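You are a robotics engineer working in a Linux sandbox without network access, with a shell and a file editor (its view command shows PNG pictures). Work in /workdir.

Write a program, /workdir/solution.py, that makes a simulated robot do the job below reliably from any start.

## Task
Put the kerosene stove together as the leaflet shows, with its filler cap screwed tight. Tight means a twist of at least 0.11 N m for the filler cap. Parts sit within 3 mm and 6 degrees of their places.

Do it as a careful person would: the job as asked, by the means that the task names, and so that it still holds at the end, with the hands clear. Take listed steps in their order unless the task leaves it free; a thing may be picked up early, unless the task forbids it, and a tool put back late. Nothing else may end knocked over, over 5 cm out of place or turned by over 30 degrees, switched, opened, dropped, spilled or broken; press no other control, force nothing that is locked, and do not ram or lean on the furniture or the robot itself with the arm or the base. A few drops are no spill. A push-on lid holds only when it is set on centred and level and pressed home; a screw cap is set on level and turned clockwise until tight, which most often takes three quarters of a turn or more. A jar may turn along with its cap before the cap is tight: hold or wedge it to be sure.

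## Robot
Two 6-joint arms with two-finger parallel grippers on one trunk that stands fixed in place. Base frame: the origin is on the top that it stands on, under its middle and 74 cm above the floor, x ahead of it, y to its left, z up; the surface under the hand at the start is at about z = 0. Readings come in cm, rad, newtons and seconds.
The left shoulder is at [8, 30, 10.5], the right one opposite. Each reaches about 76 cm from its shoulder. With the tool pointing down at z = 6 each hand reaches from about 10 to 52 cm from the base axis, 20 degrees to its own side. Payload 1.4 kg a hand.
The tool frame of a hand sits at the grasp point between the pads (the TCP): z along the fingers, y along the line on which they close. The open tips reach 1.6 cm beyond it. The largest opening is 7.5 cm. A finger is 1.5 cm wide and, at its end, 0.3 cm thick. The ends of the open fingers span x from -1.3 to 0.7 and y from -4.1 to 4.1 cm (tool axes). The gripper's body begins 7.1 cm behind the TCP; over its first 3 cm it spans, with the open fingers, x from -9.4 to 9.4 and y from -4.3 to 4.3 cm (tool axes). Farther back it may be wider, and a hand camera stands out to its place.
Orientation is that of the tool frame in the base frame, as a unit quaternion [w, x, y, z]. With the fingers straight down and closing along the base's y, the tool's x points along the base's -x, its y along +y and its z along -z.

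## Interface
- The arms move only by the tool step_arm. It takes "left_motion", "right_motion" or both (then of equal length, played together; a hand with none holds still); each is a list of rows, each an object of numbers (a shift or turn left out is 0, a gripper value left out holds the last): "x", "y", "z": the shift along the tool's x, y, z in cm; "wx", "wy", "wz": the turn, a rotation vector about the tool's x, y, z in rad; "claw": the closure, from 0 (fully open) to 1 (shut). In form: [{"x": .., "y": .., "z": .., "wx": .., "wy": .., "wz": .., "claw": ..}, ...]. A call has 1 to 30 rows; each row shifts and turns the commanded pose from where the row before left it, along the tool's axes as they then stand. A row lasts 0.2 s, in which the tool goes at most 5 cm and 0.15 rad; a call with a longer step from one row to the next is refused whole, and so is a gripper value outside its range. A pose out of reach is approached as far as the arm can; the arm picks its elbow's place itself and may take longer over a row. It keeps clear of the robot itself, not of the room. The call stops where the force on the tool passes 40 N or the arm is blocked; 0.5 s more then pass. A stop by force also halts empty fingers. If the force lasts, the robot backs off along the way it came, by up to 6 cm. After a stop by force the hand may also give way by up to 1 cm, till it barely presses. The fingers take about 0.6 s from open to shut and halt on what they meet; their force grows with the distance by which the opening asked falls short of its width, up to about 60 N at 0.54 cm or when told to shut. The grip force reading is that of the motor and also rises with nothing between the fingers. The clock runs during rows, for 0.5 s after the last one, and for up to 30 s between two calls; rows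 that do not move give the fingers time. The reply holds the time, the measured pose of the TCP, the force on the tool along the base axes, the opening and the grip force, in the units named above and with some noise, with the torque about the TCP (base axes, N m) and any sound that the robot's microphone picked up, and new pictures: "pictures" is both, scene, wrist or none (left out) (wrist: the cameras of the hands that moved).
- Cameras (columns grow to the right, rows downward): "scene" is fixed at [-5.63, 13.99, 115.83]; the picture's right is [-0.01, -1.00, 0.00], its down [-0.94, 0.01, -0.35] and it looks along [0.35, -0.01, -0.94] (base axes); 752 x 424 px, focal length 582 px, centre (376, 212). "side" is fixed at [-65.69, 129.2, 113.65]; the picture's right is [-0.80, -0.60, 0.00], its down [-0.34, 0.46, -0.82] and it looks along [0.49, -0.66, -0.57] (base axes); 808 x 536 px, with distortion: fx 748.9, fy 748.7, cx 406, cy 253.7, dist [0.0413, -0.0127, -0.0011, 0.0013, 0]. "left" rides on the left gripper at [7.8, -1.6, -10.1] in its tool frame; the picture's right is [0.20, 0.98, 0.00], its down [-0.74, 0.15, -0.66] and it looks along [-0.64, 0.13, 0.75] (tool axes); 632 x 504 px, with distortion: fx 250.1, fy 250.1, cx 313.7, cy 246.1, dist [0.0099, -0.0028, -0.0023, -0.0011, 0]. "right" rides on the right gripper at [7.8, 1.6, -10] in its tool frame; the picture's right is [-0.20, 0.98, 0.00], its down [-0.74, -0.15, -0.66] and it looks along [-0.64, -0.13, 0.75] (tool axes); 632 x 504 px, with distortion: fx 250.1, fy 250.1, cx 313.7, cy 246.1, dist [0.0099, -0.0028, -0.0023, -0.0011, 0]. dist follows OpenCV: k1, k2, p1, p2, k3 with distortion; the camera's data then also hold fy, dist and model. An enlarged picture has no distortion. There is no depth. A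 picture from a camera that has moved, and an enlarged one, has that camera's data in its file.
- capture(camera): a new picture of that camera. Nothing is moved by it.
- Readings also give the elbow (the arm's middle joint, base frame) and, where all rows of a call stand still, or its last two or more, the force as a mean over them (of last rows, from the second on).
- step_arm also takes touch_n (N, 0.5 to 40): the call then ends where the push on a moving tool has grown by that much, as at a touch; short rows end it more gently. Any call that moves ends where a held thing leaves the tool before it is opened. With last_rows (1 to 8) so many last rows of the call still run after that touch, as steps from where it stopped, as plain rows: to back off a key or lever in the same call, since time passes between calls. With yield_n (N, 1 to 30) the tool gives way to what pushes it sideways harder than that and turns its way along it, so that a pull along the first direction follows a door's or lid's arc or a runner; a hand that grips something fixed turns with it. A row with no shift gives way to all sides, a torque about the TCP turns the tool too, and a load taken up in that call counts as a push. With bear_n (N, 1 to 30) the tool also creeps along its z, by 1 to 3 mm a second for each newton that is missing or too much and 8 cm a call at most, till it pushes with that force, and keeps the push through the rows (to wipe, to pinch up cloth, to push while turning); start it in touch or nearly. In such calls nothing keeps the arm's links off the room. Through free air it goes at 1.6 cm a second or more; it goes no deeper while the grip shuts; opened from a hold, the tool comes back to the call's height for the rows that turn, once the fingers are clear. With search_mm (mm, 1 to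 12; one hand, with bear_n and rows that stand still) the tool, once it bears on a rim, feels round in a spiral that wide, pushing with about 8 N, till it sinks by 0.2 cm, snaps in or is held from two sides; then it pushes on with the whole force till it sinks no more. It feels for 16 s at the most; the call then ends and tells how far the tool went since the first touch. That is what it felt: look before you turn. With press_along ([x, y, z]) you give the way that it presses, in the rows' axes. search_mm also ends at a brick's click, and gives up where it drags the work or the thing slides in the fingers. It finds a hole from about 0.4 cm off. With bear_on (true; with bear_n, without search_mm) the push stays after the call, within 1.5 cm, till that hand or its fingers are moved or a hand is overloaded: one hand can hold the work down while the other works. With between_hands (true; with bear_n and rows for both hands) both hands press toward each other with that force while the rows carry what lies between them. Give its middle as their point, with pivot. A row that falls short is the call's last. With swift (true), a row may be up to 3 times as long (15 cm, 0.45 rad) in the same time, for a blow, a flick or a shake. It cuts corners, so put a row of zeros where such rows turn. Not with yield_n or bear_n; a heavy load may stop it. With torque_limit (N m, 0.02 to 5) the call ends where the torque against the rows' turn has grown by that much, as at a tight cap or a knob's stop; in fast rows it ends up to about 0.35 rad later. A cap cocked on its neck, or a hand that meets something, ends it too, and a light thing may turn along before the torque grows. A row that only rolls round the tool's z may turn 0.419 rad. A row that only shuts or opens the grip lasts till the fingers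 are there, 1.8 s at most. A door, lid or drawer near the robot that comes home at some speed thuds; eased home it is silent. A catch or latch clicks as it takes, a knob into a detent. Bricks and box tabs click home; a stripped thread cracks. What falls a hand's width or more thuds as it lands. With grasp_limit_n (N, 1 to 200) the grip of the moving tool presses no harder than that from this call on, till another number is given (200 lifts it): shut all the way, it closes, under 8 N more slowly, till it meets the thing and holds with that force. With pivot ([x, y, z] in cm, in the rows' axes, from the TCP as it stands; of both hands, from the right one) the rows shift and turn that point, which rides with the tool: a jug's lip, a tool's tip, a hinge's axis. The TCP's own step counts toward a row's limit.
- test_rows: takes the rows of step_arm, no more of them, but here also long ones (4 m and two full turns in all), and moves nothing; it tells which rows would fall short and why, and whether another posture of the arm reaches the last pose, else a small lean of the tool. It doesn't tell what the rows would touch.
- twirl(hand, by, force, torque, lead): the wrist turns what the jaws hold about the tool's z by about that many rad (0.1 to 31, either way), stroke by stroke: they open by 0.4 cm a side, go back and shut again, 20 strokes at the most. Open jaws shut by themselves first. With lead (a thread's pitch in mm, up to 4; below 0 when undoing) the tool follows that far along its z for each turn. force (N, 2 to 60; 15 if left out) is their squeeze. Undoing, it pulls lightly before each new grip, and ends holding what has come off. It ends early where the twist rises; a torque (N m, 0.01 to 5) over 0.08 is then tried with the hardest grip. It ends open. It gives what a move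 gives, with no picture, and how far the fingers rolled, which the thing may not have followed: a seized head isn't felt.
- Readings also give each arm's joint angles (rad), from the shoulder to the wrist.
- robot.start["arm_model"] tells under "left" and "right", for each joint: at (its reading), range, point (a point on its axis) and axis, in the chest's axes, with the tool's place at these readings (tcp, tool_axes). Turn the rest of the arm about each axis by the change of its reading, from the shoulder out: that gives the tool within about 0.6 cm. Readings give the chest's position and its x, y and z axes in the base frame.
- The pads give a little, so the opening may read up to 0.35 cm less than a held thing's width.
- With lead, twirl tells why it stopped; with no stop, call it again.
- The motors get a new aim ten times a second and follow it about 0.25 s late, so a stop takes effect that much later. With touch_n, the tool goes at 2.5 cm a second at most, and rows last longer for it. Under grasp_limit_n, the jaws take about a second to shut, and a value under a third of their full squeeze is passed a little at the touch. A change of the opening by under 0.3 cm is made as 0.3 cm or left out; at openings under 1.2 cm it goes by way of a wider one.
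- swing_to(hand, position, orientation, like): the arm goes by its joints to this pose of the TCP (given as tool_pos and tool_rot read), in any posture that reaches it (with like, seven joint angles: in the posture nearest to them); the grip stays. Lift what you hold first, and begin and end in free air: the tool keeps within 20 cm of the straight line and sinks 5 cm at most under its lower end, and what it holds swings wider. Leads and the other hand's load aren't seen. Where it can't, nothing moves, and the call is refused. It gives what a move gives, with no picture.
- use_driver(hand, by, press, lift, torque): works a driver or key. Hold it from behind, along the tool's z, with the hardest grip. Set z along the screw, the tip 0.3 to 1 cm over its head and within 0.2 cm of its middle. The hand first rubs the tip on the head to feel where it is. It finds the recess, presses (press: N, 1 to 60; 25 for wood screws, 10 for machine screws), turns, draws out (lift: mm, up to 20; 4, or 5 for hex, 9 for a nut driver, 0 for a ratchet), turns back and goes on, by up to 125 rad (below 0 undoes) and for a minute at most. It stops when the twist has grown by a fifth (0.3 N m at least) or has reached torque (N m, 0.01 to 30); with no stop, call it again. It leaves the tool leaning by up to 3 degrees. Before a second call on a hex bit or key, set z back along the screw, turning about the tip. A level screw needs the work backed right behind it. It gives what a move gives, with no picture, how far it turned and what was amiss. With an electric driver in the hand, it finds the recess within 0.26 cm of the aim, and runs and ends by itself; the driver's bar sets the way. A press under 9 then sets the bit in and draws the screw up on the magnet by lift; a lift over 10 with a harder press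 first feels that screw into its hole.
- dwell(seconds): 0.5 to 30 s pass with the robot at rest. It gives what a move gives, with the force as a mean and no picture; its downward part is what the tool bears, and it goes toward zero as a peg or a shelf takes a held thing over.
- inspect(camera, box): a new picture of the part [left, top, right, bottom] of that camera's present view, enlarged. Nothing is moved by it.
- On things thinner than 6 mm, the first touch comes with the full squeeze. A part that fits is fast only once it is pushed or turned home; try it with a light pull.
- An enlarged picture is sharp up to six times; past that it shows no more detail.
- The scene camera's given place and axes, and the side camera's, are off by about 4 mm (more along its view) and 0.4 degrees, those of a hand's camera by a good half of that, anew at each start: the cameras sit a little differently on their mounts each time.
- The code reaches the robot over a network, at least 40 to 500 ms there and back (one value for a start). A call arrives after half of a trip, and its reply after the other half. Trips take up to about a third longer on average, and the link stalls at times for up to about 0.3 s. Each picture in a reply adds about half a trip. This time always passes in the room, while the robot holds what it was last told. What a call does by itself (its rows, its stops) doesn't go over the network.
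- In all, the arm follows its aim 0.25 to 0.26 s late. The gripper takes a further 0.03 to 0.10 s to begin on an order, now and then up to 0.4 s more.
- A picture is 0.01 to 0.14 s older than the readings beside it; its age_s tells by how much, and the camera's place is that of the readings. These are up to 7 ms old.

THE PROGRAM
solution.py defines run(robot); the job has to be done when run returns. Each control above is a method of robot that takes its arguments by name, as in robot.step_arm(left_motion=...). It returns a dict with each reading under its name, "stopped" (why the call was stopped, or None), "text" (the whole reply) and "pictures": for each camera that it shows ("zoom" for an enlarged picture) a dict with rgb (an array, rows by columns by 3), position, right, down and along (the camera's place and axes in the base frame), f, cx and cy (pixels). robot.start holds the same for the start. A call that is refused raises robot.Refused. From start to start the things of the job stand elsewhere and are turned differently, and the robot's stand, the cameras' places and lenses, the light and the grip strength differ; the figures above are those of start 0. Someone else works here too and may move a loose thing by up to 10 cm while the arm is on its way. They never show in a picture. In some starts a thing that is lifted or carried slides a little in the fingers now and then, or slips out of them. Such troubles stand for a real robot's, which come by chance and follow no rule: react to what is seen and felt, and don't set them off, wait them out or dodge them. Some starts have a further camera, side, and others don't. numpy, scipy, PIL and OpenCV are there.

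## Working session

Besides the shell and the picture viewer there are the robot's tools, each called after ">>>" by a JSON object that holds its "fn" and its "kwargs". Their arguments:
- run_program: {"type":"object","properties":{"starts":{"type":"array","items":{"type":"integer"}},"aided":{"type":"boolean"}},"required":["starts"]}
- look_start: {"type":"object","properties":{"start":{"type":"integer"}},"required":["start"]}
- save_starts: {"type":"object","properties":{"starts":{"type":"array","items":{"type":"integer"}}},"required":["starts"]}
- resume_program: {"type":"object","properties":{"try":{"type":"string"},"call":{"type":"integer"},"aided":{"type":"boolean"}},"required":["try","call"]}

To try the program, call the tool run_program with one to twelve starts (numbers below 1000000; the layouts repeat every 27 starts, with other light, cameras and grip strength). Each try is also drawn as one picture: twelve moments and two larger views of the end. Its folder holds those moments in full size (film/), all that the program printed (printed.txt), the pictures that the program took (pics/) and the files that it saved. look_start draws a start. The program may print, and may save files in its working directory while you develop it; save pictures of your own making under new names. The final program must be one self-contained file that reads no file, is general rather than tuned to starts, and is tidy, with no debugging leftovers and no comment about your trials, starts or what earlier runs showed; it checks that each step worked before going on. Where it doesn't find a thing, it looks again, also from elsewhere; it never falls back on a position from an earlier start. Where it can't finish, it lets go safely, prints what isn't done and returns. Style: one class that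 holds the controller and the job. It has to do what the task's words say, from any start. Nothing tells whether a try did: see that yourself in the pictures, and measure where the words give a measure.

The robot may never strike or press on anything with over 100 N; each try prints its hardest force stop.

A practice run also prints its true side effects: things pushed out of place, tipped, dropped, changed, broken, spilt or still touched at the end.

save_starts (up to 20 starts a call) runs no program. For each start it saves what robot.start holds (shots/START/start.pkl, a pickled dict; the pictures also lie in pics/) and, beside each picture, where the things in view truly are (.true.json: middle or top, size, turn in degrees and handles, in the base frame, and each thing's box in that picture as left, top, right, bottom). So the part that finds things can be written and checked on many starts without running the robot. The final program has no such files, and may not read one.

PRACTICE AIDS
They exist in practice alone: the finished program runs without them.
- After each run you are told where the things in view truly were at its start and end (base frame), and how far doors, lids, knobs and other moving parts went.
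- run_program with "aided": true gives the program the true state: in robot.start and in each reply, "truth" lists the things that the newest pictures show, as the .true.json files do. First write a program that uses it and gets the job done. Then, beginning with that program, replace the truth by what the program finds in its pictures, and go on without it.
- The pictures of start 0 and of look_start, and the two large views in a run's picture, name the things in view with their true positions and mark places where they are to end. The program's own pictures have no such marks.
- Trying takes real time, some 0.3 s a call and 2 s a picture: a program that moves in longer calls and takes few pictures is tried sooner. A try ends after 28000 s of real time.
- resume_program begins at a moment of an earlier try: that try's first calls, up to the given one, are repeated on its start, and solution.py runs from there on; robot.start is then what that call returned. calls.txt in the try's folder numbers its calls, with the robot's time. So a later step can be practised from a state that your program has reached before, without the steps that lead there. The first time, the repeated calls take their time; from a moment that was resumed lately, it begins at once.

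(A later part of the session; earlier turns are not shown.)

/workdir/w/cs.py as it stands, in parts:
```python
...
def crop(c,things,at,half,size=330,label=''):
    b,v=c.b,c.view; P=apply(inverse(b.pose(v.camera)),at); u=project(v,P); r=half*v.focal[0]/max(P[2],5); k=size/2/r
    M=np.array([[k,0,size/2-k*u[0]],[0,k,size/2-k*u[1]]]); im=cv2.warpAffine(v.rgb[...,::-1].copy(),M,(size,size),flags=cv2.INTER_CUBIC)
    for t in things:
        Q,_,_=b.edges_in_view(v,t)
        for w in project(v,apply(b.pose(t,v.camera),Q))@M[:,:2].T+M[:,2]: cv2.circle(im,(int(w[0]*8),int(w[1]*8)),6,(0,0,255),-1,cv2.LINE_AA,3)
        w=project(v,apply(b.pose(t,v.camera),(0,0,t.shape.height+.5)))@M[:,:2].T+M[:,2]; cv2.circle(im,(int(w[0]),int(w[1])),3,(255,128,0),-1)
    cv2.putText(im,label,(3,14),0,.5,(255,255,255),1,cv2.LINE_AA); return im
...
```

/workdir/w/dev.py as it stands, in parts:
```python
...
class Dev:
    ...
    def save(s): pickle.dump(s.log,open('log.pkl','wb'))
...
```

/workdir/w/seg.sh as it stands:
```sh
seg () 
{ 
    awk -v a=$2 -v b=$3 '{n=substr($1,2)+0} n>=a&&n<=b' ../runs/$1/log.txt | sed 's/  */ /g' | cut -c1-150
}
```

View /workdir/runs/026_start76/film.png

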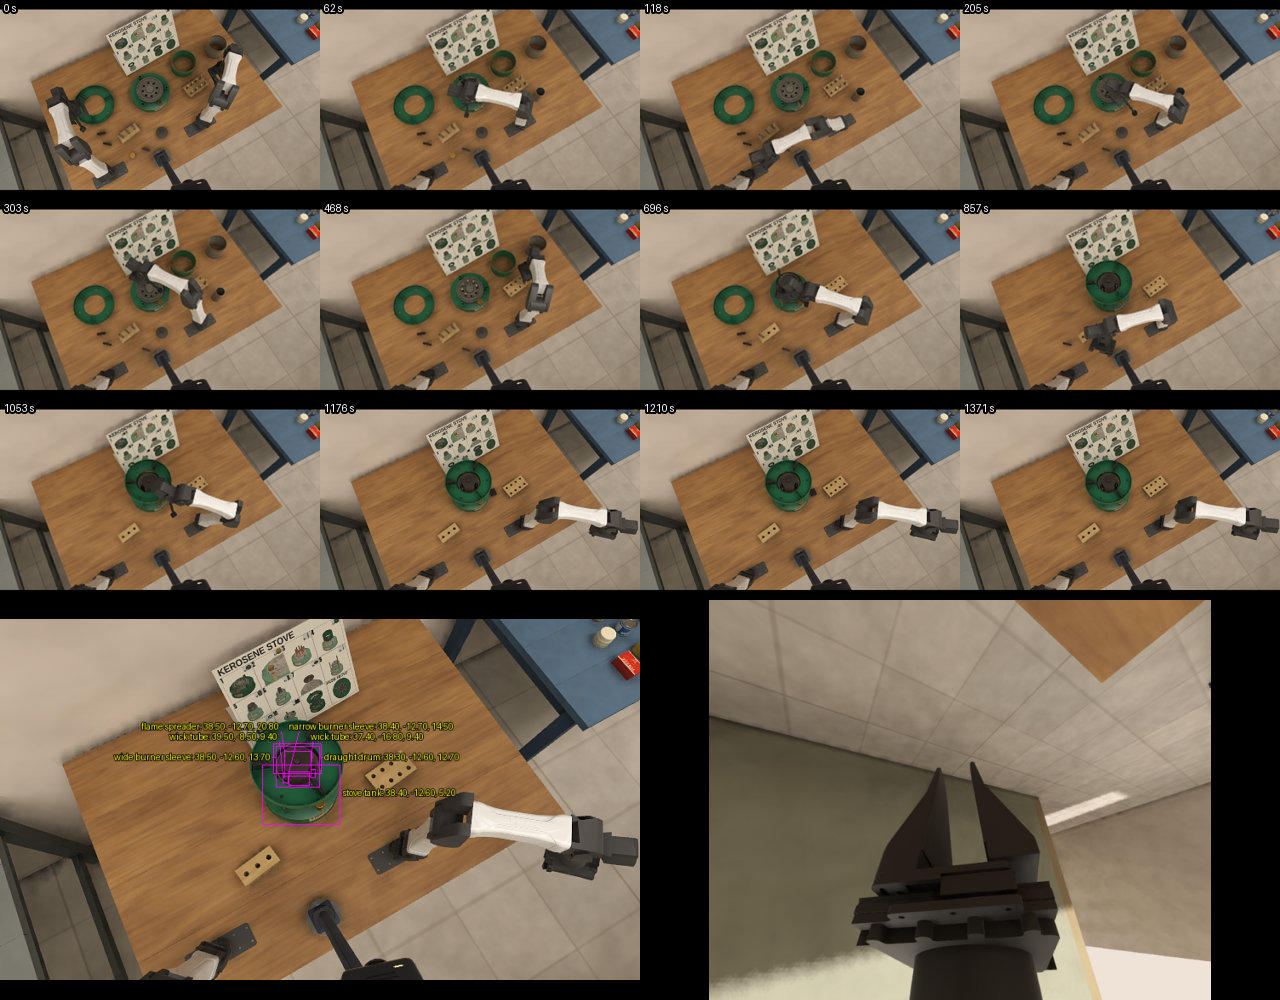

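```bash
cd /workdir/w && ls ../runs/026_start76/pics | tail -8; cat src/e_job.py
```

```text
833_zoom.json
833_zoom.png
837_zoom.json
837_zoom.png
838_zoom.json
838_zoom.png
851_right.json
851_right.png

    # ------------------------------------------------------------ looking

    def calibrate(self, arm):
        """Looks at the tank and at what stands around it from several sides to learn the arm's errors."""
        yaws = np.radians(np.arange(0, 360, 15))
        tools, costs = [], []
        for rank, landmark in enumerate((self.tank, self.plate, self.drum, self.wide, self.wick_rack)):
            if self.known(landmark) and landmark.parent is None:
                top = max(self.pose(member)[2, 3] + member.shape.height for member in self.family(landmark))
                for tilt, away in product((0.3, 0.5, 0.7, 0.9), (9, 14, 20)):
                    tools.append(shift(*self.pose(landmark)[:2, 3], top) @ turn(2, yaws) @ turn(1, np.pi - tilt) @ shift(1, 0, -away))
                    costs.append(self.strain(arm, tools[-1], (0, -4), FULL_OPENING) + 3 * np.sqrt(rank))
        postures, costs = self.posture(arm, np.vstack(tools)), np.hstack(costs)
        sightings = 0
        for opening in (6.0, 4.0, 2.0) * 3:
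            goal = postures[costs.argmin()]
            costs += 5 * np.exp(-length(np.nan_to_num(postures - goal)) ** 2 / 0.8)
            self.travel(arm, goal, opening)
            view = self.hand_view(arm)
            self.see_fingers(view, arm)
            sightings += bool(self.see_around(view, 0))
            if sightings == 3:
                self.note("errors", self.state[arm.errors] * 100, self.state[arm.foot.block] * 10, self.state[arm.camera.block] * 10)
                return
        raise Trouble(f"the {arm.side} hand's camera does not see the things")

    def survey(self, suspect=None):
        """Checks in the scene camera's picture that the loose things are where they were, and seeks the others.

        The suspect is a thing that a hand has missed; every third time, it is left to the hands to seek it.
        """
        view = self.scene_view()
        if self.table is None:
            self.learn_table(view)
        for thing in filter(self.known, self.loose):
            stands = thing.parent is None and not self.is_lying(thing)
            if thing is suspect:
                thing.failures += 1
                if not (stands and thing.failures % 3 and self.see(view, thing, 0.5, 0.2, whole=True, extras=JOGGED[:2])):
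                    self.lose(thing)
            elif stands and self.has_gone(view, thing):
                self.lose(thing)
        for thing in self.loose:
            if thing.base is None and (thing is not suspect or thing.failures % 3):
                self.find(view, thing)
                self.note("  find", thing.kind, self.known(thing) and to_step(self.pose(thing)))

    def stations(self, thing):
        """Places at which to look for a thing: around where it last was, or else first where the scene camera is blind."""
        room = self.free_room()[::10, ::10]
        places = np.insert(MAP_PLACES[::10, ::10][room > 1], 2, 0, 1)
        if thing.last.any():
            yield from [thing.last * (1, 1, 0.4)] * 3
            odds = np.exp(-length(places - thing.last) / 15)
        else:
            view = make_view(self.robot.start["pictures"]["scene"], self.scene)
            shown = in_picture(view, project(view, apply(inverse(self.pose(self.scene)), places)), 15) & ~self.hidden(view, places)
            odds = np.where(shown, 0.1, 1) * np.exp(-room[room > 1] / 15)
        odds *= (places[:, 0] > -3) & (np.min([length(places - arm.stand[:3, 3]) for arm in self.arms], 0) < 62)
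        nearness = np.exp(-(length(places - places[:, None]) / 15) ** 4)
        for _ in range(18):
            best = (nearness @ odds).argmax()
            odds *= 1 - 0.9 * nearness[best]
            yield places[best]

    def seek(self, thing):
        """Looks for a thing with the free hands' cameras; tells whether it was found.

        A lead that a view gives is followed up from other sides.
        """
        eyes = [self.pose(self.scene)[:3, 3]]
        for station in self.stations(thing):
            for _ in range(4):
                point = station if thing.lead is None else thing.lead
                arm = min(self.arms, key=lambda one: (bool(one.held), length(one.stand[:3, 3] - point)))
                with suppress(Trouble):
                    if not self.other(arm).held:
                        self.park(self.other(arm))
                    self.travel(arm, self.viewpoint(arm, point, 0.8 if thing.kind in RODS else 1.1, eyes[-3:]))
                    view = self.hand_view(arm)
                    self.see_around(view)
                    eyes.append(self.pose(arm.camera)[:3, 3])
                    self.note("SEEK", thing.kind, point, eyes[-1] - point)
                    if self.find(view, thing):
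                        return True
                if thing.lead is None:
                    break
            else:
                self.lose(thing)
        return False

    # ------------------------------------------------------------ handling parts

    def approach(self, arm, tool, opening):
        """Goes to a low pose by way of a high one, from which it checks that nothing below has been moved."""
        goal = self.posture(arm, tool)
        high = raised(self.pose(arm.foot), goal, 16 - tool[2, 3])
        if tool[2, 3] < 13 and not arm.shunned and self.gaps(arm, high[None], hand_balls(opening), [arm.body])[0] > 1:
            self.travel(arm, high, opening)
            view = self.hand_view(arm)
            for thing in self.near(view, 30):
                if self.has_gone(view, thing):
                    raise missing(thing)
        self.travel(arm, goal, opening)

    def sight(self, arm, thing):
        """Makes sure from close by where a part is."""
        view = self.hand_view(arm)
        holder_shows = self.see_holder(view, thing.parent)
        if not self.is_lying(thing):
            seen = self.see(view, thing, 0.35, extras=ASKEW[:2] if thing.parent else JOGGED)
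            seen = seen or (thing.parent and holder_shows and not arm.shunned)
        elif thing.kind in RODS:
            seen = self.see_rod(view, thing)
        else:
            seen = self.see(view, thing, 0.35, extras=JOGGED) or not self.has_gone(view, thing)
        if not seen:
            raise missing(thing if holder_shows else self.root(thing))

    def take(self, job):
        """Looks at a part from above, grips it and lifts it clear."""
        arm, thing, grip = job.arm, job.thing, job.grip
        slack = (0.03, 0.03, 0.03, 0.1, 0.1, 0.12)
        rise = max(self.rise(thing, self.pose(thing), grip), self.is_lying(thing) and self.free_height(thing, self.pose(thing)))
        self.approach(arm, shift(z=rise) @ self.pose(thing) @ job.hold @ job.skew, grip.opening)
        self.sight(arm, thing)
        goal = self.pose(thing) @ job.hold @ job.skew
        if self.is_lying(thing):
            goals = np.array([goal @ shift(y=aside) for aside in (0, -0.3, 0.3)])
            gaps = self.clearance(moved_balls(goals, hand_balls(grip.opening)), [thing, arm.body], -3)
            goal = goals[np.minimum(gaps, 0.5).argmax()]
            self.settle(arm, arm.hand, shift(z=rise - 0.4) @ goal, slack)
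        try:
            self.glide(arm, [shift(z=rise - 0.8) @ goal, goal])
            self.settle(arm, arm.hand, goal, slack)
        except Stopped:
            if abs(self.miss(arm.hand, goal)[3:] / (0.35, 0.35, 0.6)).max() > 1:
                raise
        lift = self.free_height(thing, self.pose(thing))
        astray = to_step(self.pose(thing, arm.hand) @ job.hold @ job.skew)
        self.set_fingers(arm, 0)
        self.note("width", arm.opening, self.reply[arm.side + "_finger_force"], "astray", astray * 10)
        if not self.is_gripping(arm, grip):
            raise Trouble(f"the fingers missed the {thing.kind}", None if thing.parent else thing)
        doubts = ((0.04, 0.02, 0.06, 0.1, 0.05, 0.08) if grip.wall else (0.015, 0.03, 0.015, 0.2, 0.02, 0.2) if self.is_lying(thing)
                  else (0.008, 0.015, 0.012, 0.06, 0.02, 0.06) + length(to_step(job.skew)[:3]) * ASKEW[2] * grip.play)
        self.put(thing, arm.hand, to_pose(astray * ALONG_PADS) @ inverse(job.hold), doubts)
        arm.held, arm.grip, thing.failures = thing, grip, 0
        self.lift(arm, lift + 0.5)
        self.note("lifted", lift, self.pose(thing)[2, 3], arm.opening)
        if not self.is_gripping(arm, grip):
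            if arm.opening > 0.05:
                self.lift(arm, -0.9)
            raise Trouble(f"the {thing.kind} slid through the fingers")

    def is_gripping(self, arm, grip):
        return abs(arm.opening - grip.width) < 0.5 and arm.opening > 0.05

    def see_holder(self, view, holder):
        """Whether a view shows a rack or the stove where it is expected; the bare table is always there."""
        if holder not in self.family(self.tank):
            self.see_around(view)
            return holder is None or any(self.see(view, holder, whole=whole, extras=JOGGED) for whole in (True, False))
        seen = [self.see(view, self.tank, 0.45, shown=0.08, extras=JOGGED[:2])]
        seen += [self.see(view, member, 0.45, shown=0.08) for member in self.family(self.tank)[1:]
                 if member.shape.radius > 2.5 or member.kind == "leg"]
        return any(seen) or self.see(view, self.tank, 0.45, shown=0.05, whole=True, extras=JOGGED)

    def above_seat(self, job, height, aside=(0, 0)):
        """The pose of a job's part at some height above its seat."""
        return shift(*aside, height) @ self.pose(job.seat.parent) @ job.target

    def aim(self, job, arm, zoom=1.0):
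        """Looks at the held part and at what it goes into; tells whether the latter shows."""
        view = self.hand_view(arm, self.above_seat(job, job.seat.depth + 1.5)[:3, 3], zoom)
        if not self.is_gripping(job.arm, job.arm.grip):
            raise Trouble(f"the {job.thing.kind} slipped out of the fingers")
        seen = self.see_holder(view, job.seat.parent)
        if job.seat.parent is self.plate:
            points, tangents, _ = self.edges_in_view(view, self.plate)
            view.blocked |= edge_mask(view, self.pose(self.plate, view.camera), points, 0.2 * tangents)
        self.see(view, job.thing, 0.3, extras=SLID * job.grip.play)
        if job.thing.kind == "leg" and job.thing.last.any() and arm is job.arm and self.see_reversed(view, job.thing):
            raise Trouble("the leg is held upside down")
        return seen

    def watch(self, job):
        """Has the free hand look from the side at the held part and at what it goes into; tells whether the latter shows."""
        free, mouth = self.other(job.arm), self.above_seat(job, job.seat.depth + 0.3)[:3, 3]
        try:
            self.travel(free, self.viewpoint(free, mouth, 0.6, [self.pose(job.arm.camera)[:3, 3]], [job.thing]))
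        except NoWay:
            return False
        self.note("WATCH", self.pose(free.camera)[:3, 3] - mouth)
        far = length(self.pose(free.camera)[:3, 3] - mouth)
        self.loosen(job.thing, SLID[1] * job.grip.play / 3)
        seen = self.aim(job, free, far / 18)
        if seen and job.thing.shape.radius < 2.5:
            self.aim(job, free, far / 7)
        self.park(free)
        return seen

    def height(self, job):
        """How far a job's part is above its seat."""
        return -self.miss(job.thing, self.above_seat(job, 0))[5]

    def wriggle(self, job, aside):
        """Pushes a part that has caught on a rim gently down and moves it round in a small circle."""
        middle = shift(*self.miss(job.thing, self.above_seat(job, 0, aside))[3:5]) @ self.pose(job.arm.hand)
        circle = [shift(*polar(0.25, angle)) @ middle for angle in np.arange(9) * np.pi / 4]
        self.glide(job.arm, [middle, *circle, middle], 0.03, free=False, push=2.5)

    def lower(self, job, aside, slack):
        """Lowers the lined-up part slowly and in stages; tells whether it went in all the way.

        The plate gives way a little under a support that has caught on its slot's rim, so that has to sink well beyond.
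        """
        arm, thing, depth, caught = job.arm, job.thing, job.seat.depth, np.inf

        def sinks_to(height):
            loose = slack * (2.5, 2.5, 1, 0.6, 0.6, 0.4) if height > depth - 1.2 else slack
            self.nudge(arm, thing, self.above_seat(job, height, aside), loose, 0.05, free=False, push=WEIGHTS[thing.kind] * (height < -0.2))
            self.note("dip" if height > depth - 1.2 else "down", self.miss(thing, self.above_seat(job, max(height, 0))) * 10, "F", self.reply[arm.side + "_force"])
            return self.height(job) < max(height, 0) + 0.42

        for stage in [*np.arange(depth - 0.8, -0.1, -0.9), -0.25]:
            if (stage > -0.2 and self.height(job) < stage) or sinks_to(stage):
                continue
            if thing.shape.radius > 2.5 or not depth:
                return False
            caught = self.height(job)
            self.wriggle(job, aside)
            self.note("WRIGGLE", self.miss(thing, self.above_seat(job, max(stage, 0))) * 10, "F", self.reply[arm.side + "_force"])
            if not sinks_to(np.clip(self.height(job), -0.25, stage)):
                return False
        return job.seat.parent is not self.plate or self.height(job) < caught - 0.45

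    def set_in(self, job):
        """Carries the held part over its seat, lines it up and lowers it in."""
        arm, thing, depth = job.arm, job.thing, job.seat.depth

        def tool(height):
            return self.above_seat(job, height) @ self.pose(arm.hand, thing)

        lift = max(self.free_height(thing, self.above_seat(job, 0)), depth + 1.5)
        self.travel(arm, raised(self.pose(arm.foot), self.posture(arm, tool(depth + 1.5)), lift - depth - 1.5))
        if not (self.aim(job, arm) or self.watch(job)):
            raise missing(self.root(job.seat.parent))
        if not np.isfinite(self.strain(arm, tool(0)[None], (0, depth + 0.5), arm.opening, [thing])):
            raise Trouble(f"the {thing.kind} cannot be set in as it is held")
        self.glide(arm, [tool(max(lift - 1.5, depth + 1.2)), tool(depth + 0.5)])
        small, delicate = thing.shape.radius < 2.5, depth and (job.grip.rough or thing.kind == "support")
        fine = 0.07 if small else 0.1
        slack = np.array([0.015, 0.015, {"plate": 0.008, "support": 0.02}.get(thing.kind, 0.3), fine, fine, 0.25])
        sight = np.arctan2(*(tool(0) - self.pose(arm.camera))[1::-1, 3])
        for attempt, aside in enumerate([(0, 0)] * 4 + [polar(0.2, sight + k * np.pi / 2) for k in (2, 0, 1, 3)]):
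            seen = self.aim(job, arm, 1 + small)
            if attempt in (2, 4) or (attempt == 1 and not seen) or (attempt < 2 and delicate):
                self.watch(job)
            self.settle(arm, thing, self.above_seat(job, depth + 0.4, aside), slack)
            if self.lower(job, aside, slack):
                return
            self.lift(arm, self.miss(thing, self.above_seat(job, depth + 0.6))[5])
        raise Trouble(f"the {thing.kind} does not go in")

    def let_go(self, job):
        """Opens the fingers, draws back and checks that the part sits as it should."""
        arm, thing, seat = job.arm, job.thing, job.seat
        felt = -self.miss(thing, self.above_seat(job, 0))[5]
        self.set_fingers(arm, job.grip.release)
        arm.held = None
        self.put(thing, seat.parent, job.target, (0.02, 0.02, 0.02, 0.05, 0.05, 0.1) if seat.parent else ON_TABLE)
        self.lift(arm, self.rise(thing, self.pose(thing), job.grip))
        eyes = []
        for tolerance in (0.55, 0.55, 0.8):
            view = self.hand_view(arm)
            self.see_holder(view, seat.parent)
            seen = self.see(view, thing, 0.35, extras=ASKEW)
            self.note("seated", to_step(inverse(job.target) @ self.pose(thing, seat.parent)) * 10, "felt", felt * 10, seen)
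            if not seat.parent or (seen and self.sits(thing, job.target, tolerance)):
                return
            eyes.append(self.pose(arm.camera)[:3, 3])
            with suppress(NoWay):
                self.travel(arm, self.viewpoint(arm, apply(self.pose(thing), (0, 0, thing.shape.height / 2)), 0.6, eyes, [thing]))
        raise Trouble(f"the {thing.kind} does not sit in its place", None if seen else thing)

    def screw(self, job):
        """Turns the cap clockwise, stroke by stroke, until it resists three times running."""
        arm, cap, grip = job.arm, self.cap, job.grip
        height = CAP_LOOSE

        def tool(yaw, rise=0.0):
            return self.pose(self.tank) @ shift(*FILLER, height + rise) @ turn(2, yaw) @ grip.pose

        def yaw_now(near):
            across = self.pose(arm.hand, self.tank)[:2, 1]
            return near + (np.arctan2(-across[0], across[1]) - near + np.pi) % (2 * np.pi) - np.pi

        across = grip.pose[:2, 1]
        grip = Record(**{**vars(grip), "pose": turn(2, -np.arctan2(-across[0], across[1])) @ grip.pose})
        start = yaw_now(0)
        offsets = np.radians(np.arange(0, 181, 10))
        usable = [np.cumprod(self.strain(arm, tool(start + sign * offsets), (0,), grip.release, [cap]) < 8).sum()
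                  for sign in (-1, 1)]
        low = start - offsets[max(usable[0] - 1, 1)]
        high = min(start + offsets[max(usable[1] - 1, 0)], low + np.pi)
        self.note("stroke", np.degrees([low, start, high]))
        turned, stops = 0.0, []
        while turned < 25:
            while start > low + 0.15:
                try:
                    self.glide(arm, [tool(yaw, -0.15) for yaw in np.linspace(start, low, int((start - low) / 0.3) + 2)[1:]],
                               0.5, free=False, push=WEIGHTS["cap"], torque_limit=0.2)
                    turned, start = turned + start - low, low
                except Stopped as stop:
                    if "torque" not in str(stop):
                        raise
                    turned, start = turned + start - yaw_now(start), yaw_now(start)
                    stops.append(turned)
                self.note("turn", turned, stops, "miss", self.miss(arm.hand, tool(start)) * 10, "F", self.reply[arm.side + "_force"], "T", self.reply[arm.side + "_wrist_torque"], arm.opening)
                if len(stops) > 2 and stops[-1] - stops[-3] < 0.3:
                    job.target = shift(*FILLER, CAP_TIGHT)
                    return
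            self.set_fingers(arm, grip.release)
            arm.held = None
            self.put(cap, self.tank, shift(*FILLER, height), (0.03, 0.03, 0, 0.04, 0.04, 0.2))
            start = high
            self.glide(arm, [tool(yaw) for yaw in np.linspace(low, high, 12)[1:]], 0.85)
            view = self.hand_view(arm)
            self.see(view, self.tank, extras=JOGGED[:2])
            self.see(view, cap)
            height = self.pose(cap, self.tank)[2, 3]
            self.note("cap", to_step(shift(*np.negative(FILLER)) @ self.pose(cap, self.tank)), to_step(self.pose(self.tank)))
            self.settle(arm, arm.hand, tool(high), (0.02, 0.02, 0.2, 0.08, 0.08, 0.12))
            self.set_fingers(arm, 0)
        raise Trouble("the cap does not get tight")

    def mount(self, things, seats):
        """Brings one of the things into one of the seats, or to a spot on the way there."""
        job = self.plan(things, seats)
        final = job.seat in seats
        self.note("=====", job.thing.kind, job.arm.side, job.cost, "tilt", job.grip.tilt, "w", job.grip.width, "t", self.reply["t"], "" if final else f"RELAY {job.target[:2, 3]}")
        for arm in self.arms:
            if arm is not job.arm:
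                self.park(arm)
        if not job.arm.held:
            self.take(job)
        self.set_in(job)
        if job.thing is self.cap and final:
            self.screw(job)
        self.let_go(job)
        if final:
            job.thing.seat = job.seat
        elif job.thing.kind in RODS and self.is_lying(job.thing):
            self.lose(job.thing)
        for arm in self.arms:
            arm.shunned = []
        for thing in self.loose:
            thing.failures = 0

    def put_down(self, arm):
        """The last resort for a held part: lowers it as far as there is room and lets go of it."""
        stand, joints = self.pose(arm.foot), self.true_joints(arm)
        postures = np.array([raised(stand, joints, -depth) for depth in np.arange(0, 35, 0.3)])
        clear = np.cumprod(self.gaps(arm, postures, self.in_hand(arm, arm.opening + 1), [arm.body, arm.held]) > 0.2)
        with suppress(Trouble):
            self.move(arm, [self.readings_for(arm, postures[:max(clear.sum(), 1)])], 0.4, free=False)
        self.set_fingers(arm, arm.opening + 1)
        self.lose(arm.held)
        arm.held = None

    def withdraw(self, arm):
        """Takes an arm out of the way; one that holds a part stays over the table."""
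        aside = np.r_[0.35 * PARKED[arm.side][0], TUCKED[1:]] if arm.held else PARKED[arm.side]
        for _ in range(3):
            with suppress(Trouble):
                self.lift(arm, 4)
            with suppress(Trouble):
                return self.travel(arm, aside + self.offsets(arm))

    def recover(self, trouble):
        """Draws the arms back, keeping what they still hold, and looks where things are now."""
        for arm in self.arms:
            if self.is_parked(arm):
                continue
            self.hand_view(arm)
            arm.shunned.append(self.true_joints(arm))
            if arm.held and ("left the tool" in str(trouble) or not self.is_gripping(arm, arm.grip)):
                self.lose(arm.held)
                arm.held = None
            with suppress(Trouble):
                if not arm.held:
                    self.set_fingers(arm, arm.opening + 1.2)
                elif arm.held.failures < 4:
                    arm.held.failures += 1
                else:
                    self.put_down(arm)
            self.withdraw(arm)
        self.survey(trouble.suspect)

    # ------------------------------------------------------------ the job

    def leaflet_steps(self):
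        """The leaflet's steps: the parts of each, and the seats that they go into."""
        middle = np.eye(4)
        return [([self.cap], [make_seat(self.tank, shift(*FILLER), NECK_TOP, CAP_LOOSE)]),
                (self.wicks, [make_seat(self.tank, shift(*at), BURNER_TOP, TANK_TOP) for at in WICK_HOLES]),
                ([self.drum], [make_seat(self.tank, middle, 9.41, BURNER_FLOOR)]),
                ([self.wide], [make_seat(self.tank, middle, 9.38, BURNER_FLOOR)]),
                ([self.narrow], [make_seat(self.tank, middle, 9.64, BURNER_FLOOR)]),
                ([self.spreader], [make_seat(self.narrow, middle, 11.4, 10.35)]),
                (self.legs, [make_seat(self.tank, shift(*at), SOCKET_TOP, TANK_TOP) for at in SOCKETS]),
                ([self.plate], [make_seat(self.tank, middle, TANK_TOP + 14.9, TANK_TOP + 13.45)]),
                (self.supports, [make_seat(self.plate, slot, 1.26, 0.5) for slot in SLOTS])]

    def prepare(self):
        """Finds the things and learns the arms' errors."""
        for arm in self.arms:
            self.unfold(arm)
        self.survey()
        for arm in self.arms:
            with suppress(Trouble):
                self.calibrate(arm)
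            self.park(arm)
        if not all(map(self.known, self.things)):
            self.survey()
        for thing in self.loose:
            if thing.base is None:
                self.seek(thing)

    def complete(self, parts, seats):
        """Carries out one of the leaflet's steps, and mends what goes wrong in it."""
        for _ in range(2 * len(parts) + 9):
            for thing in map(self.root, [seats[0].parent, *parts]):
                if not self.known(thing) and not self.seek(thing):
                    raise Trouble(f"the {thing.kind} is nowhere to be seen")
            things = [part for part in parts if part.seat is None]
            if not things:
                return
            try:
                self.mount(things, self.free_seats(things[0]))
            except Trouble as trouble:
                self.note("TROUBLE", trouble)
                self.recover(trouble)
        raise Trouble(f"the {parts[0].kind} could not be put in place")

    def finish(self):
        """Puts down what is still held, parks the arms and tells what is not done."""
        for arm in self.arms:
            for _ in range(3):
                with suppress(Trouble):
                    if arm.held:
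                        arm.shunned.append(self.true_joints(arm))
                        self.mount([arm.held], [])
            with suppress(Trouble):
                if arm.held:
                    self.put_down(arm)
            if not self.is_parked(arm):
                self.withdraw(arm)
        undone = [part.kind for parts, _ in self.steps for part in parts if part.seat is None]
        print("Not in place: " + ", ".join(undone) if undone else "The stove is put together.")

    def build(self):
        try:
            self.prepare()
            for parts, seats in self.steps:
                self.complete(parts, seats)
        except Trouble as trouble:
            print(f"Stopped, as {trouble}.")
        finally:
            self.finish()


def run(robot):
    StoveBuilder(robot).build()
```

```bash
cd /workdir/w && cat > ends.py <<'EOF'
import sys,glob,re,numpy as np,cv2
from PIL import Image,ImageDraw
run=sys.argv[1]
tiles=[]
for d in sorted(glob.glob(f'/workdir/runs/{run}_start*'),key=lambda s:int(s.split('start')[1])):
    f=sorted(glob.glob(d+'/film/11_*.png'))[0]
    im=np.array(Image.open(f).convert('RGB')).astype(int)
    g=((im[...,1]>im[...,0]*1.35+4)&(im[...,1]>im[...,2]*1.15)).astype(np.float32)
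    s=cv2.blur(g,(61,61)); y,x=np.unravel_index(s.argmax(),s.shape)
    a=Image.open(f).convert('RGB').crop((x-60,y-70,x+60,y+50)).resize((240,240),Image.BICUBIC)
    a=Image.fromarray((255*(np.array(a)/255)**0.6).astype(np.uint8))
    p=[q for q in sorted(glob.glob(d+'/pics/*.png'),key=lambda s:int(re.search(r'/(\d+)_\w+.png',s)[1])) if 'left' in q or 'right' in q][-1]
    b=Image.open(p).convert('RGB').crop((90,20,560,420)).resize((282,240),Image.BICUBIC)
    b=Image.fromarray((255*(np.array(b)/255)**0.6).astype(np.uint8))
    t=Image.new('RGB',(526,242)); t.paste(a,(0,0)); t.paste(b,(240,0)); ImageDraw.Draw(t).text((3,3),d.split('start')[1],fill=(255,255,0)); tiles.append(t)
m=Image.new('RGB',(526*3,242*((len(tiles)+2)//3)))
for i,t in enumerate(tiles): m.paste(t,(526*(i%3),242*(i//3)))
m.save('/tmp/ends.png')
EOF
python3 ends.py 026
```

```text
(no output)
```

View /tmp/ends.png

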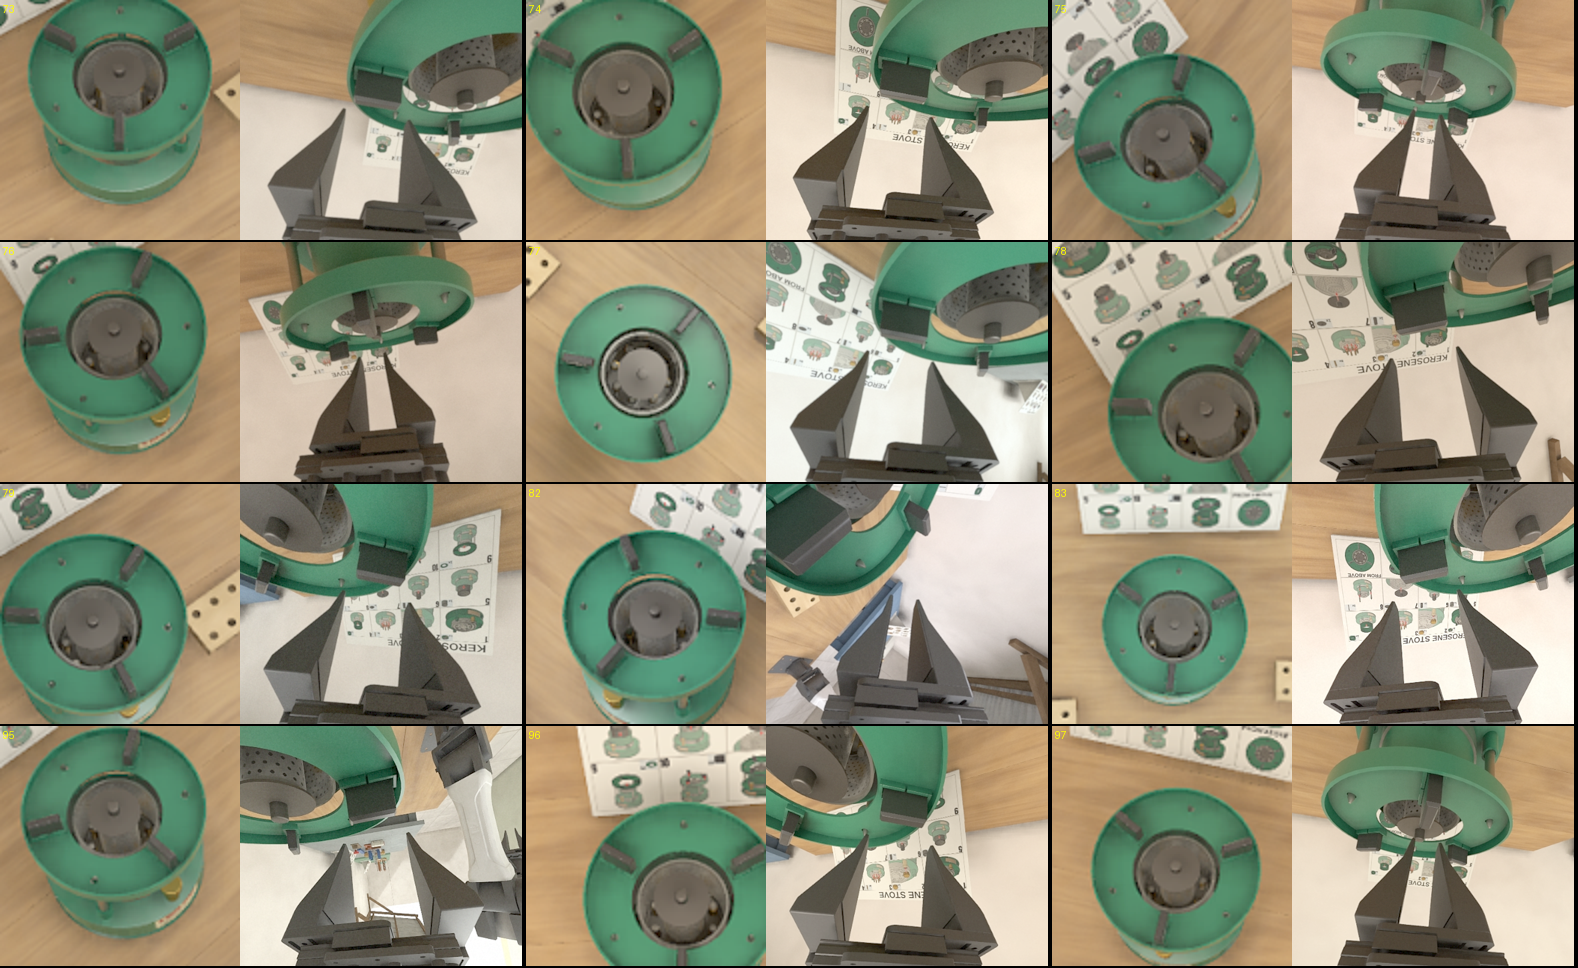

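```bash
cd /workdir/w && . ./seg.sh; seg 026_start76 520 560 | cut -c1-200 | head -90
```

```text
[522] see plate True share 0.68 shown 0.51 sur 1 rank 0 [-0.01 -0.01 0. 0.35 0.15 -0.23]
[522] see wide sleeve True share 0.69 shown 0.25 sur 1 rank 0 [-0.01 0. 0. 0.05 -0.12 -0.18]
[522] see spreader True share 0.74 shown 1.00 sur 1 rank 0 [-0. -0. -0. 0.09 0.04 -0.16]
[522] see support True share 0.72 shown 0.76 sur 2 rank 0 [ 0.18 0.09 0.05 0.25 -0.17 0.49]
[522] seated [ 0.18 0.09 0.05 0.21 -0.12 0.45] felt -1.37 True
[522] ===== support right 5.0 tilt 0.65 w 1.12 t 906.0 
[524] check tank 0.0 0.0 0.0
[524] check leg rack 0.0 0.0 0.0
[524] check support 0.67 0.73 2.76
[526] see support True share 0.70 shown 1.00 sur 7 rank 0 [ 0.03 -0. 0.02 -0.97 3.09 0.52]
[526] see support True share 0.70 shown 1.00 sur 0 rank 0 [-0.01 0. -0.01 -0.09 0.05 0.06]
[527] miss [ 0.02 0.04 -0. -0.58 0.28 0.65]
[528] width 1.14 52.7 astray [-0.04 0. 0.03 -0.38 0.65 -0.53]
[529] lifted 1.5 2.08 1.23
[531] see tank True share 0.64 shown 0.18 sur 2 rank 0 [ 0.01 -0.03 -0.02 1.66 0.75 0.55]
[531] see plate True share 0.56 shown 0.72 sur 9 rank 0 [ 0. 0.07 -0. 0.4 -0.47 0.08]
[531] see drum True share 0.57 shown 0.16 sur 1 rank 0 [ 0. 0. -0. 0.1 -0.23 0.08]
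[531] see wide sleeve True share 0.53 shown 0.25 sur 0 rank 0 [-0. 0. 0. 0.03 0.01 -0.05]
[531] see spreader True share 0.76 shown 0.52 sur 1 rank 0 [-0. 0. -0. 0.08 -0.05 -0.15]
[531] see leg True share 0.55 shown 0.27 sur 2 rank 0 [ 0. -0.02 -0. -0.34 -0.19 0.03]
[531] see leg True share 0.71 shown 0.21 sur 0 rank 0 [-0. -0. 0. -0.01 -0.01 0.01]
[531] see support True share 0.46 shown 0.29 sur 2 rank 0 [ 0.08 0.21 -0.03 0.3 0.48 -0.18]
[533] see plate True share 0.61 shown 0.66 sur 16 rank 0 [ 0.01 -0.01 -0.03 -0.66 -1.31 -0.22]
[533] see drum False share 0.28 shown 0.09 sur 0 rank 0 [-0. 0. -0. -0.18 -0.09 -0.03]
[533] see wide sleeve False share 0.34 shown 0.21 sur 2 rank 0 [ 0.01 -0. -0. -0.22 -0.25 -0.19]
[533] see spreader True share 0.83 shown 0.54 sur 6 rank 0 [-0.01 -0. -0.01 0.4 -0.2 -0.35]
[533] see leg False share 0.44 shown 0.18 sur 3 rank 0 [ 0.01 -0.03 -0. -0.29 -0.27 0.03]
[533] see leg True share 0.95 shown 0.27 sur 1 rank 0 [ 0.01 0.04 0. -0.27 -0.01 -0.08]
[533] see support True share 0.36 shown 0.34 sur 2 rank 0 [-0.02 0.42 -0.02 -1.06 0. -0.94]
[534] WATCH [-2.91 23.99 13.11]
[535] see tank True share 0.70 shown 0.12 sur 1 rank 0 [-0.01 -0. -0.03 0.1 -1.08 0.05]
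[535] see plate True share 0.66 shown 0.69 sur 10 rank 0 [-0.02 0.01 0.02 -0.76 -0.75 0.63]
[535] see wide sleeve False share 0.35 shown 0.25 sur 4 rank 0 [-0. -0.01 -0.01 -0.46 -0.01 -0.04]
[535] see spreader True share 0.67 shown 1.00 sur 10 rank 0 [ 0.02 -0. -0.01 0.21 -0.72 0.07]
[535] see leg True share 0.83 shown 0.18 sur 1 rank 0 [ 0.01 0.02 0. -0.28 0.29 0. ]
[535] see support False share 0.19 shown 0.49 sur 2 rank 0 [-0.01 -0.07 0.01 2.08 -0.08 -0.45]
[536] see plate True share 0.63 shown 0.31 sur 7 rank 0 [-0.01 0.01 0.02 -0.38 -0.24 -0.13]
[536] see wide sleeve True share 0.73 shown 0.14 sur 14 rank 0 [-0.01 -0.03 -0.01 -0.61 0. 0.32]
[536] see support False share 0.22 shown 0.56 sur 7 rank 0 [-0.01 0.07 0. 1.91 -0.04 -2.3 ]
[537] miss [-0.12 -0.17 0.03 0.89 -0.19 -8.31]
[538] miss [-0.2 0.1 0.03 -1.21 0.19 -7.55]
[539] miss [-0.24 0.15 0.01 -1.22 -0.82 -7.55]
[540] miss [-0.22 0.18 -0.05 -1.53 -1.05 -6.47]
[541] miss [-0.21 0.16 -0.02 -1.9 -1.6 -5.21]
[542] miss [-0.19 0.13 -0.01 -2.04 -1.94 -4.87]
[544] dip [ -0.18 0.12 0.06 -2.48 -2.97 -13.53] F [-4.2, -1.7, 14.8]
[545] WRIGGLE [ -0.27 0.27 0.07 -0.86 -1.75 -17.16] F [-0.1, 0.6, 9.9]
[546] dip [ -0.15 0.29 0.06 -3.56 -2.51 -13.67] F [-4.4, -3.0, 13.7]
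[548] see plate False share 0.31 shown 0.66 sur 14 rank 0 [ 0.05 -0.08 -0.06 0.36 0.2 -2.6 ]
[548] see drum True share 0.47 shown 0.08 sur 2 rank 0 [-0.01 -0.03 -0.02 0.74 -0.9 0.76]
[548] see wide sleeve False share 0.13 shown 0.20 sur 18 rank 0 [-0. 0.08 0. -0.92 0.39 -3.32]
[548] see spreader True share 0.73 shown 0.53 sur 40 rank 0 [-0.11 -0.01 -0.02 -0.1 -0.43 -4.84]
[548] see leg False share 0.38 shown 0.13 sur 0 rank 0 [ 0. -0.01 -0. -0.02 -0.07 0. ]
[548] see leg True share 0.52 shown 0.29 sur 7 rank 0 [-0. 0.02 -0.01 0.81 -0.04 -0.28]
[548] see support True share 0.36 shown 0.37 sur 1 rank 0 [-0.02 0.08 -0.01 -0.95 -0.02 0.1 ]
[550] WATCH [-3. 21.06 11.76]
[551] see tank True share 0.72 shown 0.10 sur 2 rank 0 [-0.04 0.02 -0.02 -0.32 -1.92 -0.87]
[551] see plate False share 0.40 shown 0.64 sur 44 rank 0 [ 0.05 -0.09 0.1 -1.72 -2.59 1.38]
[551] see drum False share 0.45 shown 0.09 sur 0 rank 0 [-0. 0. -0. -0.11 -0.14 0.19]
[551] see wide sleeve True share 0.56 shown 0.27 sur 1 rank 0 [-0.01 -0.02 -0.01 -0.37 -0.09 0.25]
[551] see spreader True share 0.78 shown 1.00 sur 1 rank 0 [-0. 0.01 0. 0.16 0.03 0.17]
[551] see leg True share 0.82 shown 0.24 sur 2 rank 0 [ 0.01 0.01 -0. 0.18 -0.28 -0.11]
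[551] see support False share 0.27 shown 0.52 sur 6 rank 0 [-0. -0.14 0.01 3.41 -0.11 -0.37]
[552] see plate False share 0.22 shown 0.32 sur 3 rank 0 [-0.02 -0.02 -0. -0.35 0.01 -0.29]
[552] see wide sleeve True share 0.46 shown 0.14 sur 0 rank 0 [-0. -0. -0. -0.09 -0. 0.09]
[552] see spreader True share 0.90 shown 0.17 sur 0 rank 0 [-0. 0. -0. 0.03 -0.02 0.06]
[552] see support False share 0.19 shown 0.54 sur 7 rank 0 [-0. -0.14 0.01 3.53 -0.11 -0.02]
[554] miss [-0.18 0.36 0.03 -2.48 -1.62 -8.29]
[555] miss [-0.18 0.33 0.08 -2.46 -1.8 -6.7 ]
[556] miss [-0.16 0.28 0.07 -2.32 -2.56 -6.26]
[557] miss [-0.17 0.28 0.1 -2.14 -2.26 -6.79]
[558] miss [-0.13 0.27 0.08 -2.32 -2.24 -5.36]
[559] miss [-0.13 0.26 0.06 -1.91 -1.98 -5.06]
```

```bash
cd /workdir/w && cat pv.py; ls ../runs/026_start76/pics/*.png | sed 's/.*\///' | tr '\n' ' ' | cut -c1-200; grep -n "" ../runs/026_start76/calls.txt | sed -n 520,560p | cut -c1-100
```

```text
import sys,cv2,numpy as np
from px import *
run=sys.argv[1]; L=calls(run); ims=[]
for n in map(int,sys.argv[2:]):
    for c in L[n][2]['pictures']:
        im=cv2.imread(picfile(run,n,c)); im=cv2.resize(im,(632,504)); cv2.putText(im,f'{n} {c}',(5,20),0,.7,(0,0,255),2); ims.append(im)
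while len(ims)%3: ims.append(ims[0]*0)
cv2.imwrite('/tmp/m.png',np.vstack([np.hstack(ims[i:i+3]) for i in range(0,len(ims),3)]))
000_left.png 000_right.png 000_scene.png 000_side.png 007_scene.png 008_zoom.png 009_zoom.png 010_zoom.png 011_zoom.png 012_zoom.png 013_zoom.png 014_zoom.png 015_zoom.png 016_zoom.png 020_left.png 02
520:520 904.4 s step_arm
521:521 906.0 s step_arm
522:522 906.2 s capture
523:523 912.1 s step_arm
524:524 912.3 s capture
525:525 914.2 s step_arm
526:526 914.4 s capture
527:527 916.3 s step_arm
528:528 917.5 s step_arm
529:529 918.8 s step_arm
530:530 923.6 s step_arm
531:531 923.9 s capture
532:532 925.6 s step_arm
533:533 925.8 s inspect
534:534 932.9 s step_arm
535:535 933.0 s inspect
536:536 933.6 s inspect
537:537 940.5 s step_arm
538:538 941.6 s step_arm
539:539 942.8 s step_arm
540:540 943.9 s step_arm
541:541 945.0 s step_arm
542:542 946.2 s step_arm
543:543 947.4 s step_arm
544:544 950.1 s step_arm
545:545 955.5 s step_arm
546:546 958.4 s step_arm
547:547 959.4 s step_arm
548:548 959.6 s inspect
549:549 964.1 s step_arm
550:550 967.9 s step_arm
551:551 968.1 s inspect
552:552 968.5 s inspect
553:553 972.8 s step_arm
554:554 976.5 s step_arm
555:555 977.6 s step_arm
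556:556 978.8 s step_arm
557:557 979.9 s step_arm
558:558 981.0 s step_arm
559:559 982.2 s step_arm
560:560 983.3 s step_arm
```

```bash
cd /workdir/w && python3 pv.py 026_start76 526 531 533 535 536 548; cat t90.py; cat mk3.py; cat t94.py; cat mk4.py
```

```text
"""t90.py RUN n...: overlay of aim states (red before, green after)"""
import sys,pickle,cv2,numpy as np
from stove import *
from px import *
np.set_printoptions(suppress=True,linewidth=200)
def draw(b,view,th,im,col,s=1):
    p,t,_=b.edges_in_view(view,th); px=project(view,apply(b.pose(th,view.camera),p))
    for q in px: cv2.circle(im,tuple(((q+.5)*s*8).astype(int)),8,col,-1,shift=3)
if __name__=='__main__':
    run=sys.argv[1]; ims=[]
    for n in map(int,sys.argv[2:]):
        d=pickle.load(open(f'/workdir/states/aim_{run}_{n:03d}.pkl','rb')); b=d['b']; b.robot=Replay(run); b.robot.n=n; job=d['job']
        view=b.hand_view(d['arm'],b.above_seat(job,job.seat.depth+1.5)[:3,3],d['zoom']); b.robot.n=n
        im=cv2.resize((255*(view.rgb[...,::-1]/255.)**.6).astype(np.uint8),None,fx=1.5,fy=1.5)
        draw(b,view,job.thing,im,(0,0,255),1.5)
        b.aim(job,d['arm'],d['zoom'])
        draw(b,view,job.thing,im,(0,255,0),1.5); draw(b,view,job.seat.parent,im,(0,255,255),1.5)
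        print('in hand',np.round(to_step(b.pose(job.thing,job.arm.hand)@job.hold)*10,2))
        ims.append(cv2.resize(im,(948,756)))
    while len(ims)%2: ims.append(ims[0]*0)
    cv2.imwrite('/tmp/m.png',np.vstack([np.hstack(ims[i:i+2]) for i in range(0,len(ims),2)]))
"""mk3.py RUN: replays and saves the builder's state at the start of each support mount"""
import sys,importlib.util,pickle,io,contextlib,os,time
sys.path.insert(0,'/workdir/w')
run=sys.argv[1]; kinds=sys.argv[2:] or ['support']
spec=importlib.util.spec_from_file_location('stove',f'/workdir/runs/{run}/stove_used.py'); stove=importlib.util.module_from_spec(spec); sys.modules['stove']=stove; spec.loader.exec_module(stove)
from px import *
os.makedirs('/workdir/states',exist_ok=True)
def dump(b,name,**k):
    r=b.robot; b.robot=None; c=b.__class__; b.__class__=stove.StoveBuilder
    pickle.dump(dict(b=b,n=r.n,run=run,**k),open(f'/workdir/states/{name}_{run}_{r.n:03d}.pkl','wb')); b.__class__=c; b.robot=r
class B(stove.StoveBuilder):
    def mount(b,things,seats):
        if things[0].kind.split()[0] in kinds: dump(b,'mount',things=things,seats=seats)
        return super().mount(things,seats)
    def aim(b,job,arm,zoom=1.0):
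        if job.thing.kind.split()[0] in kinds: dump(b,'aim',job=job,arm=arm,zoom=zoom)
        return super().aim(job,arm,zoom)
b=B(Replay(run)); t=time.time()
with contextlib.redirect_stdout(io.StringIO()):
    try: b.build()
    except End as e: pass
print(run,b.robot.n,len(b.robot.L),time.time()-t)
from t92 import *
class New(StoveBuilder):
    def begin(b,job):
        job.grip.play=ALONG_PADS if job.thing.kind=='support' and job.grip.width<2 else np.ones(6)
        if job.thing.kind=='support' and hasattr(job,'skew') and not job.thing.failures and not job.grip.rough:
            b.put(job.thing,job.arm.hand,b.pose(job.thing,job.arm.hand),np.add((0.008,0.015,0.012,0.06,0.02,0.06),length(to_step(job.skew)[:3])*ASKEW[2]*job.grip.play))
    def before_watch(b,job): b.loosen(job.thing,SLID[1]*job.grip.play/3)
if __name__=='__main__': main(dict(new=New))
"""mk4.py RUN: replays; saves for each set_in the state at its start and the list of its events"""
import sys,importlib.util,pickle,io,contextlib,os,time
sys.path.insert(0,'/workdir/w')
run=sys.argv[1]
spec=importlib.util.spec_from_file_location('stove',f'/workdir/runs/{run}/stove_used.py'); stove=importlib.util.module_from_spec(spec); sys.modules['stove']=stove; spec.loader.exec_module(stove)
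from px import *
EV=[]
def dumps(b,**k):
    r=b.robot; b.robot=None; c=b.__class__; b.__class__=stove.StoveBuilder
    vs=[t.views for t in b.things]
    for t in b.things: t.views=[]
    s=pickle.dumps(dict(b=b,n=r.n,run=run,**k)); b.__class__=c; b.robot=r
    for t,v in zip(b.things,vs): t.views=v
    return s
class B(stove.StoveBuilder):
    def set_in(b,job):
        s=dumps(b,job=job); n=b.robot.n; EV.clear(); ok=False
        try: super().set_in(job); ok=True
        finally: pickle.dump((s,list(EV),ok),open(f'/workdir/states/{job.thing.kind.split()[0]}_{run}_{n:03d}.pkl','wb'))
    def order(b,control,**k):
        ways=[a.way.copy() for a in b.arms]; n=b.robot.n
        try: return super().order(control,**k)
        finally:
            if b.robot.n>n: EV.append(('order',n,control,ways))
    def aim(b,job,arm,zoom=1.0):
        EV.append(('aim',b.robot.n,arm is job.arm,zoom)); return super().aim(job,arm,zoom)
    def watch(b,job):
        EV.append(('watch',b.robot.n)); return super().watch(job)
    def lower(b,*a):
        EV.append(('lower',b.robot.n)); r=super().lower(*a); EV.append(('lowered',b.robot.n,r)); return r
b=B(Replay(run)); t=time.time()
with contextlib.redirect_stdout(io.StringIO()):
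    try: b.build()
    except End as e: pass
print(run,b.robot.n,len(b.robot.L),round(time.time()-t))
```

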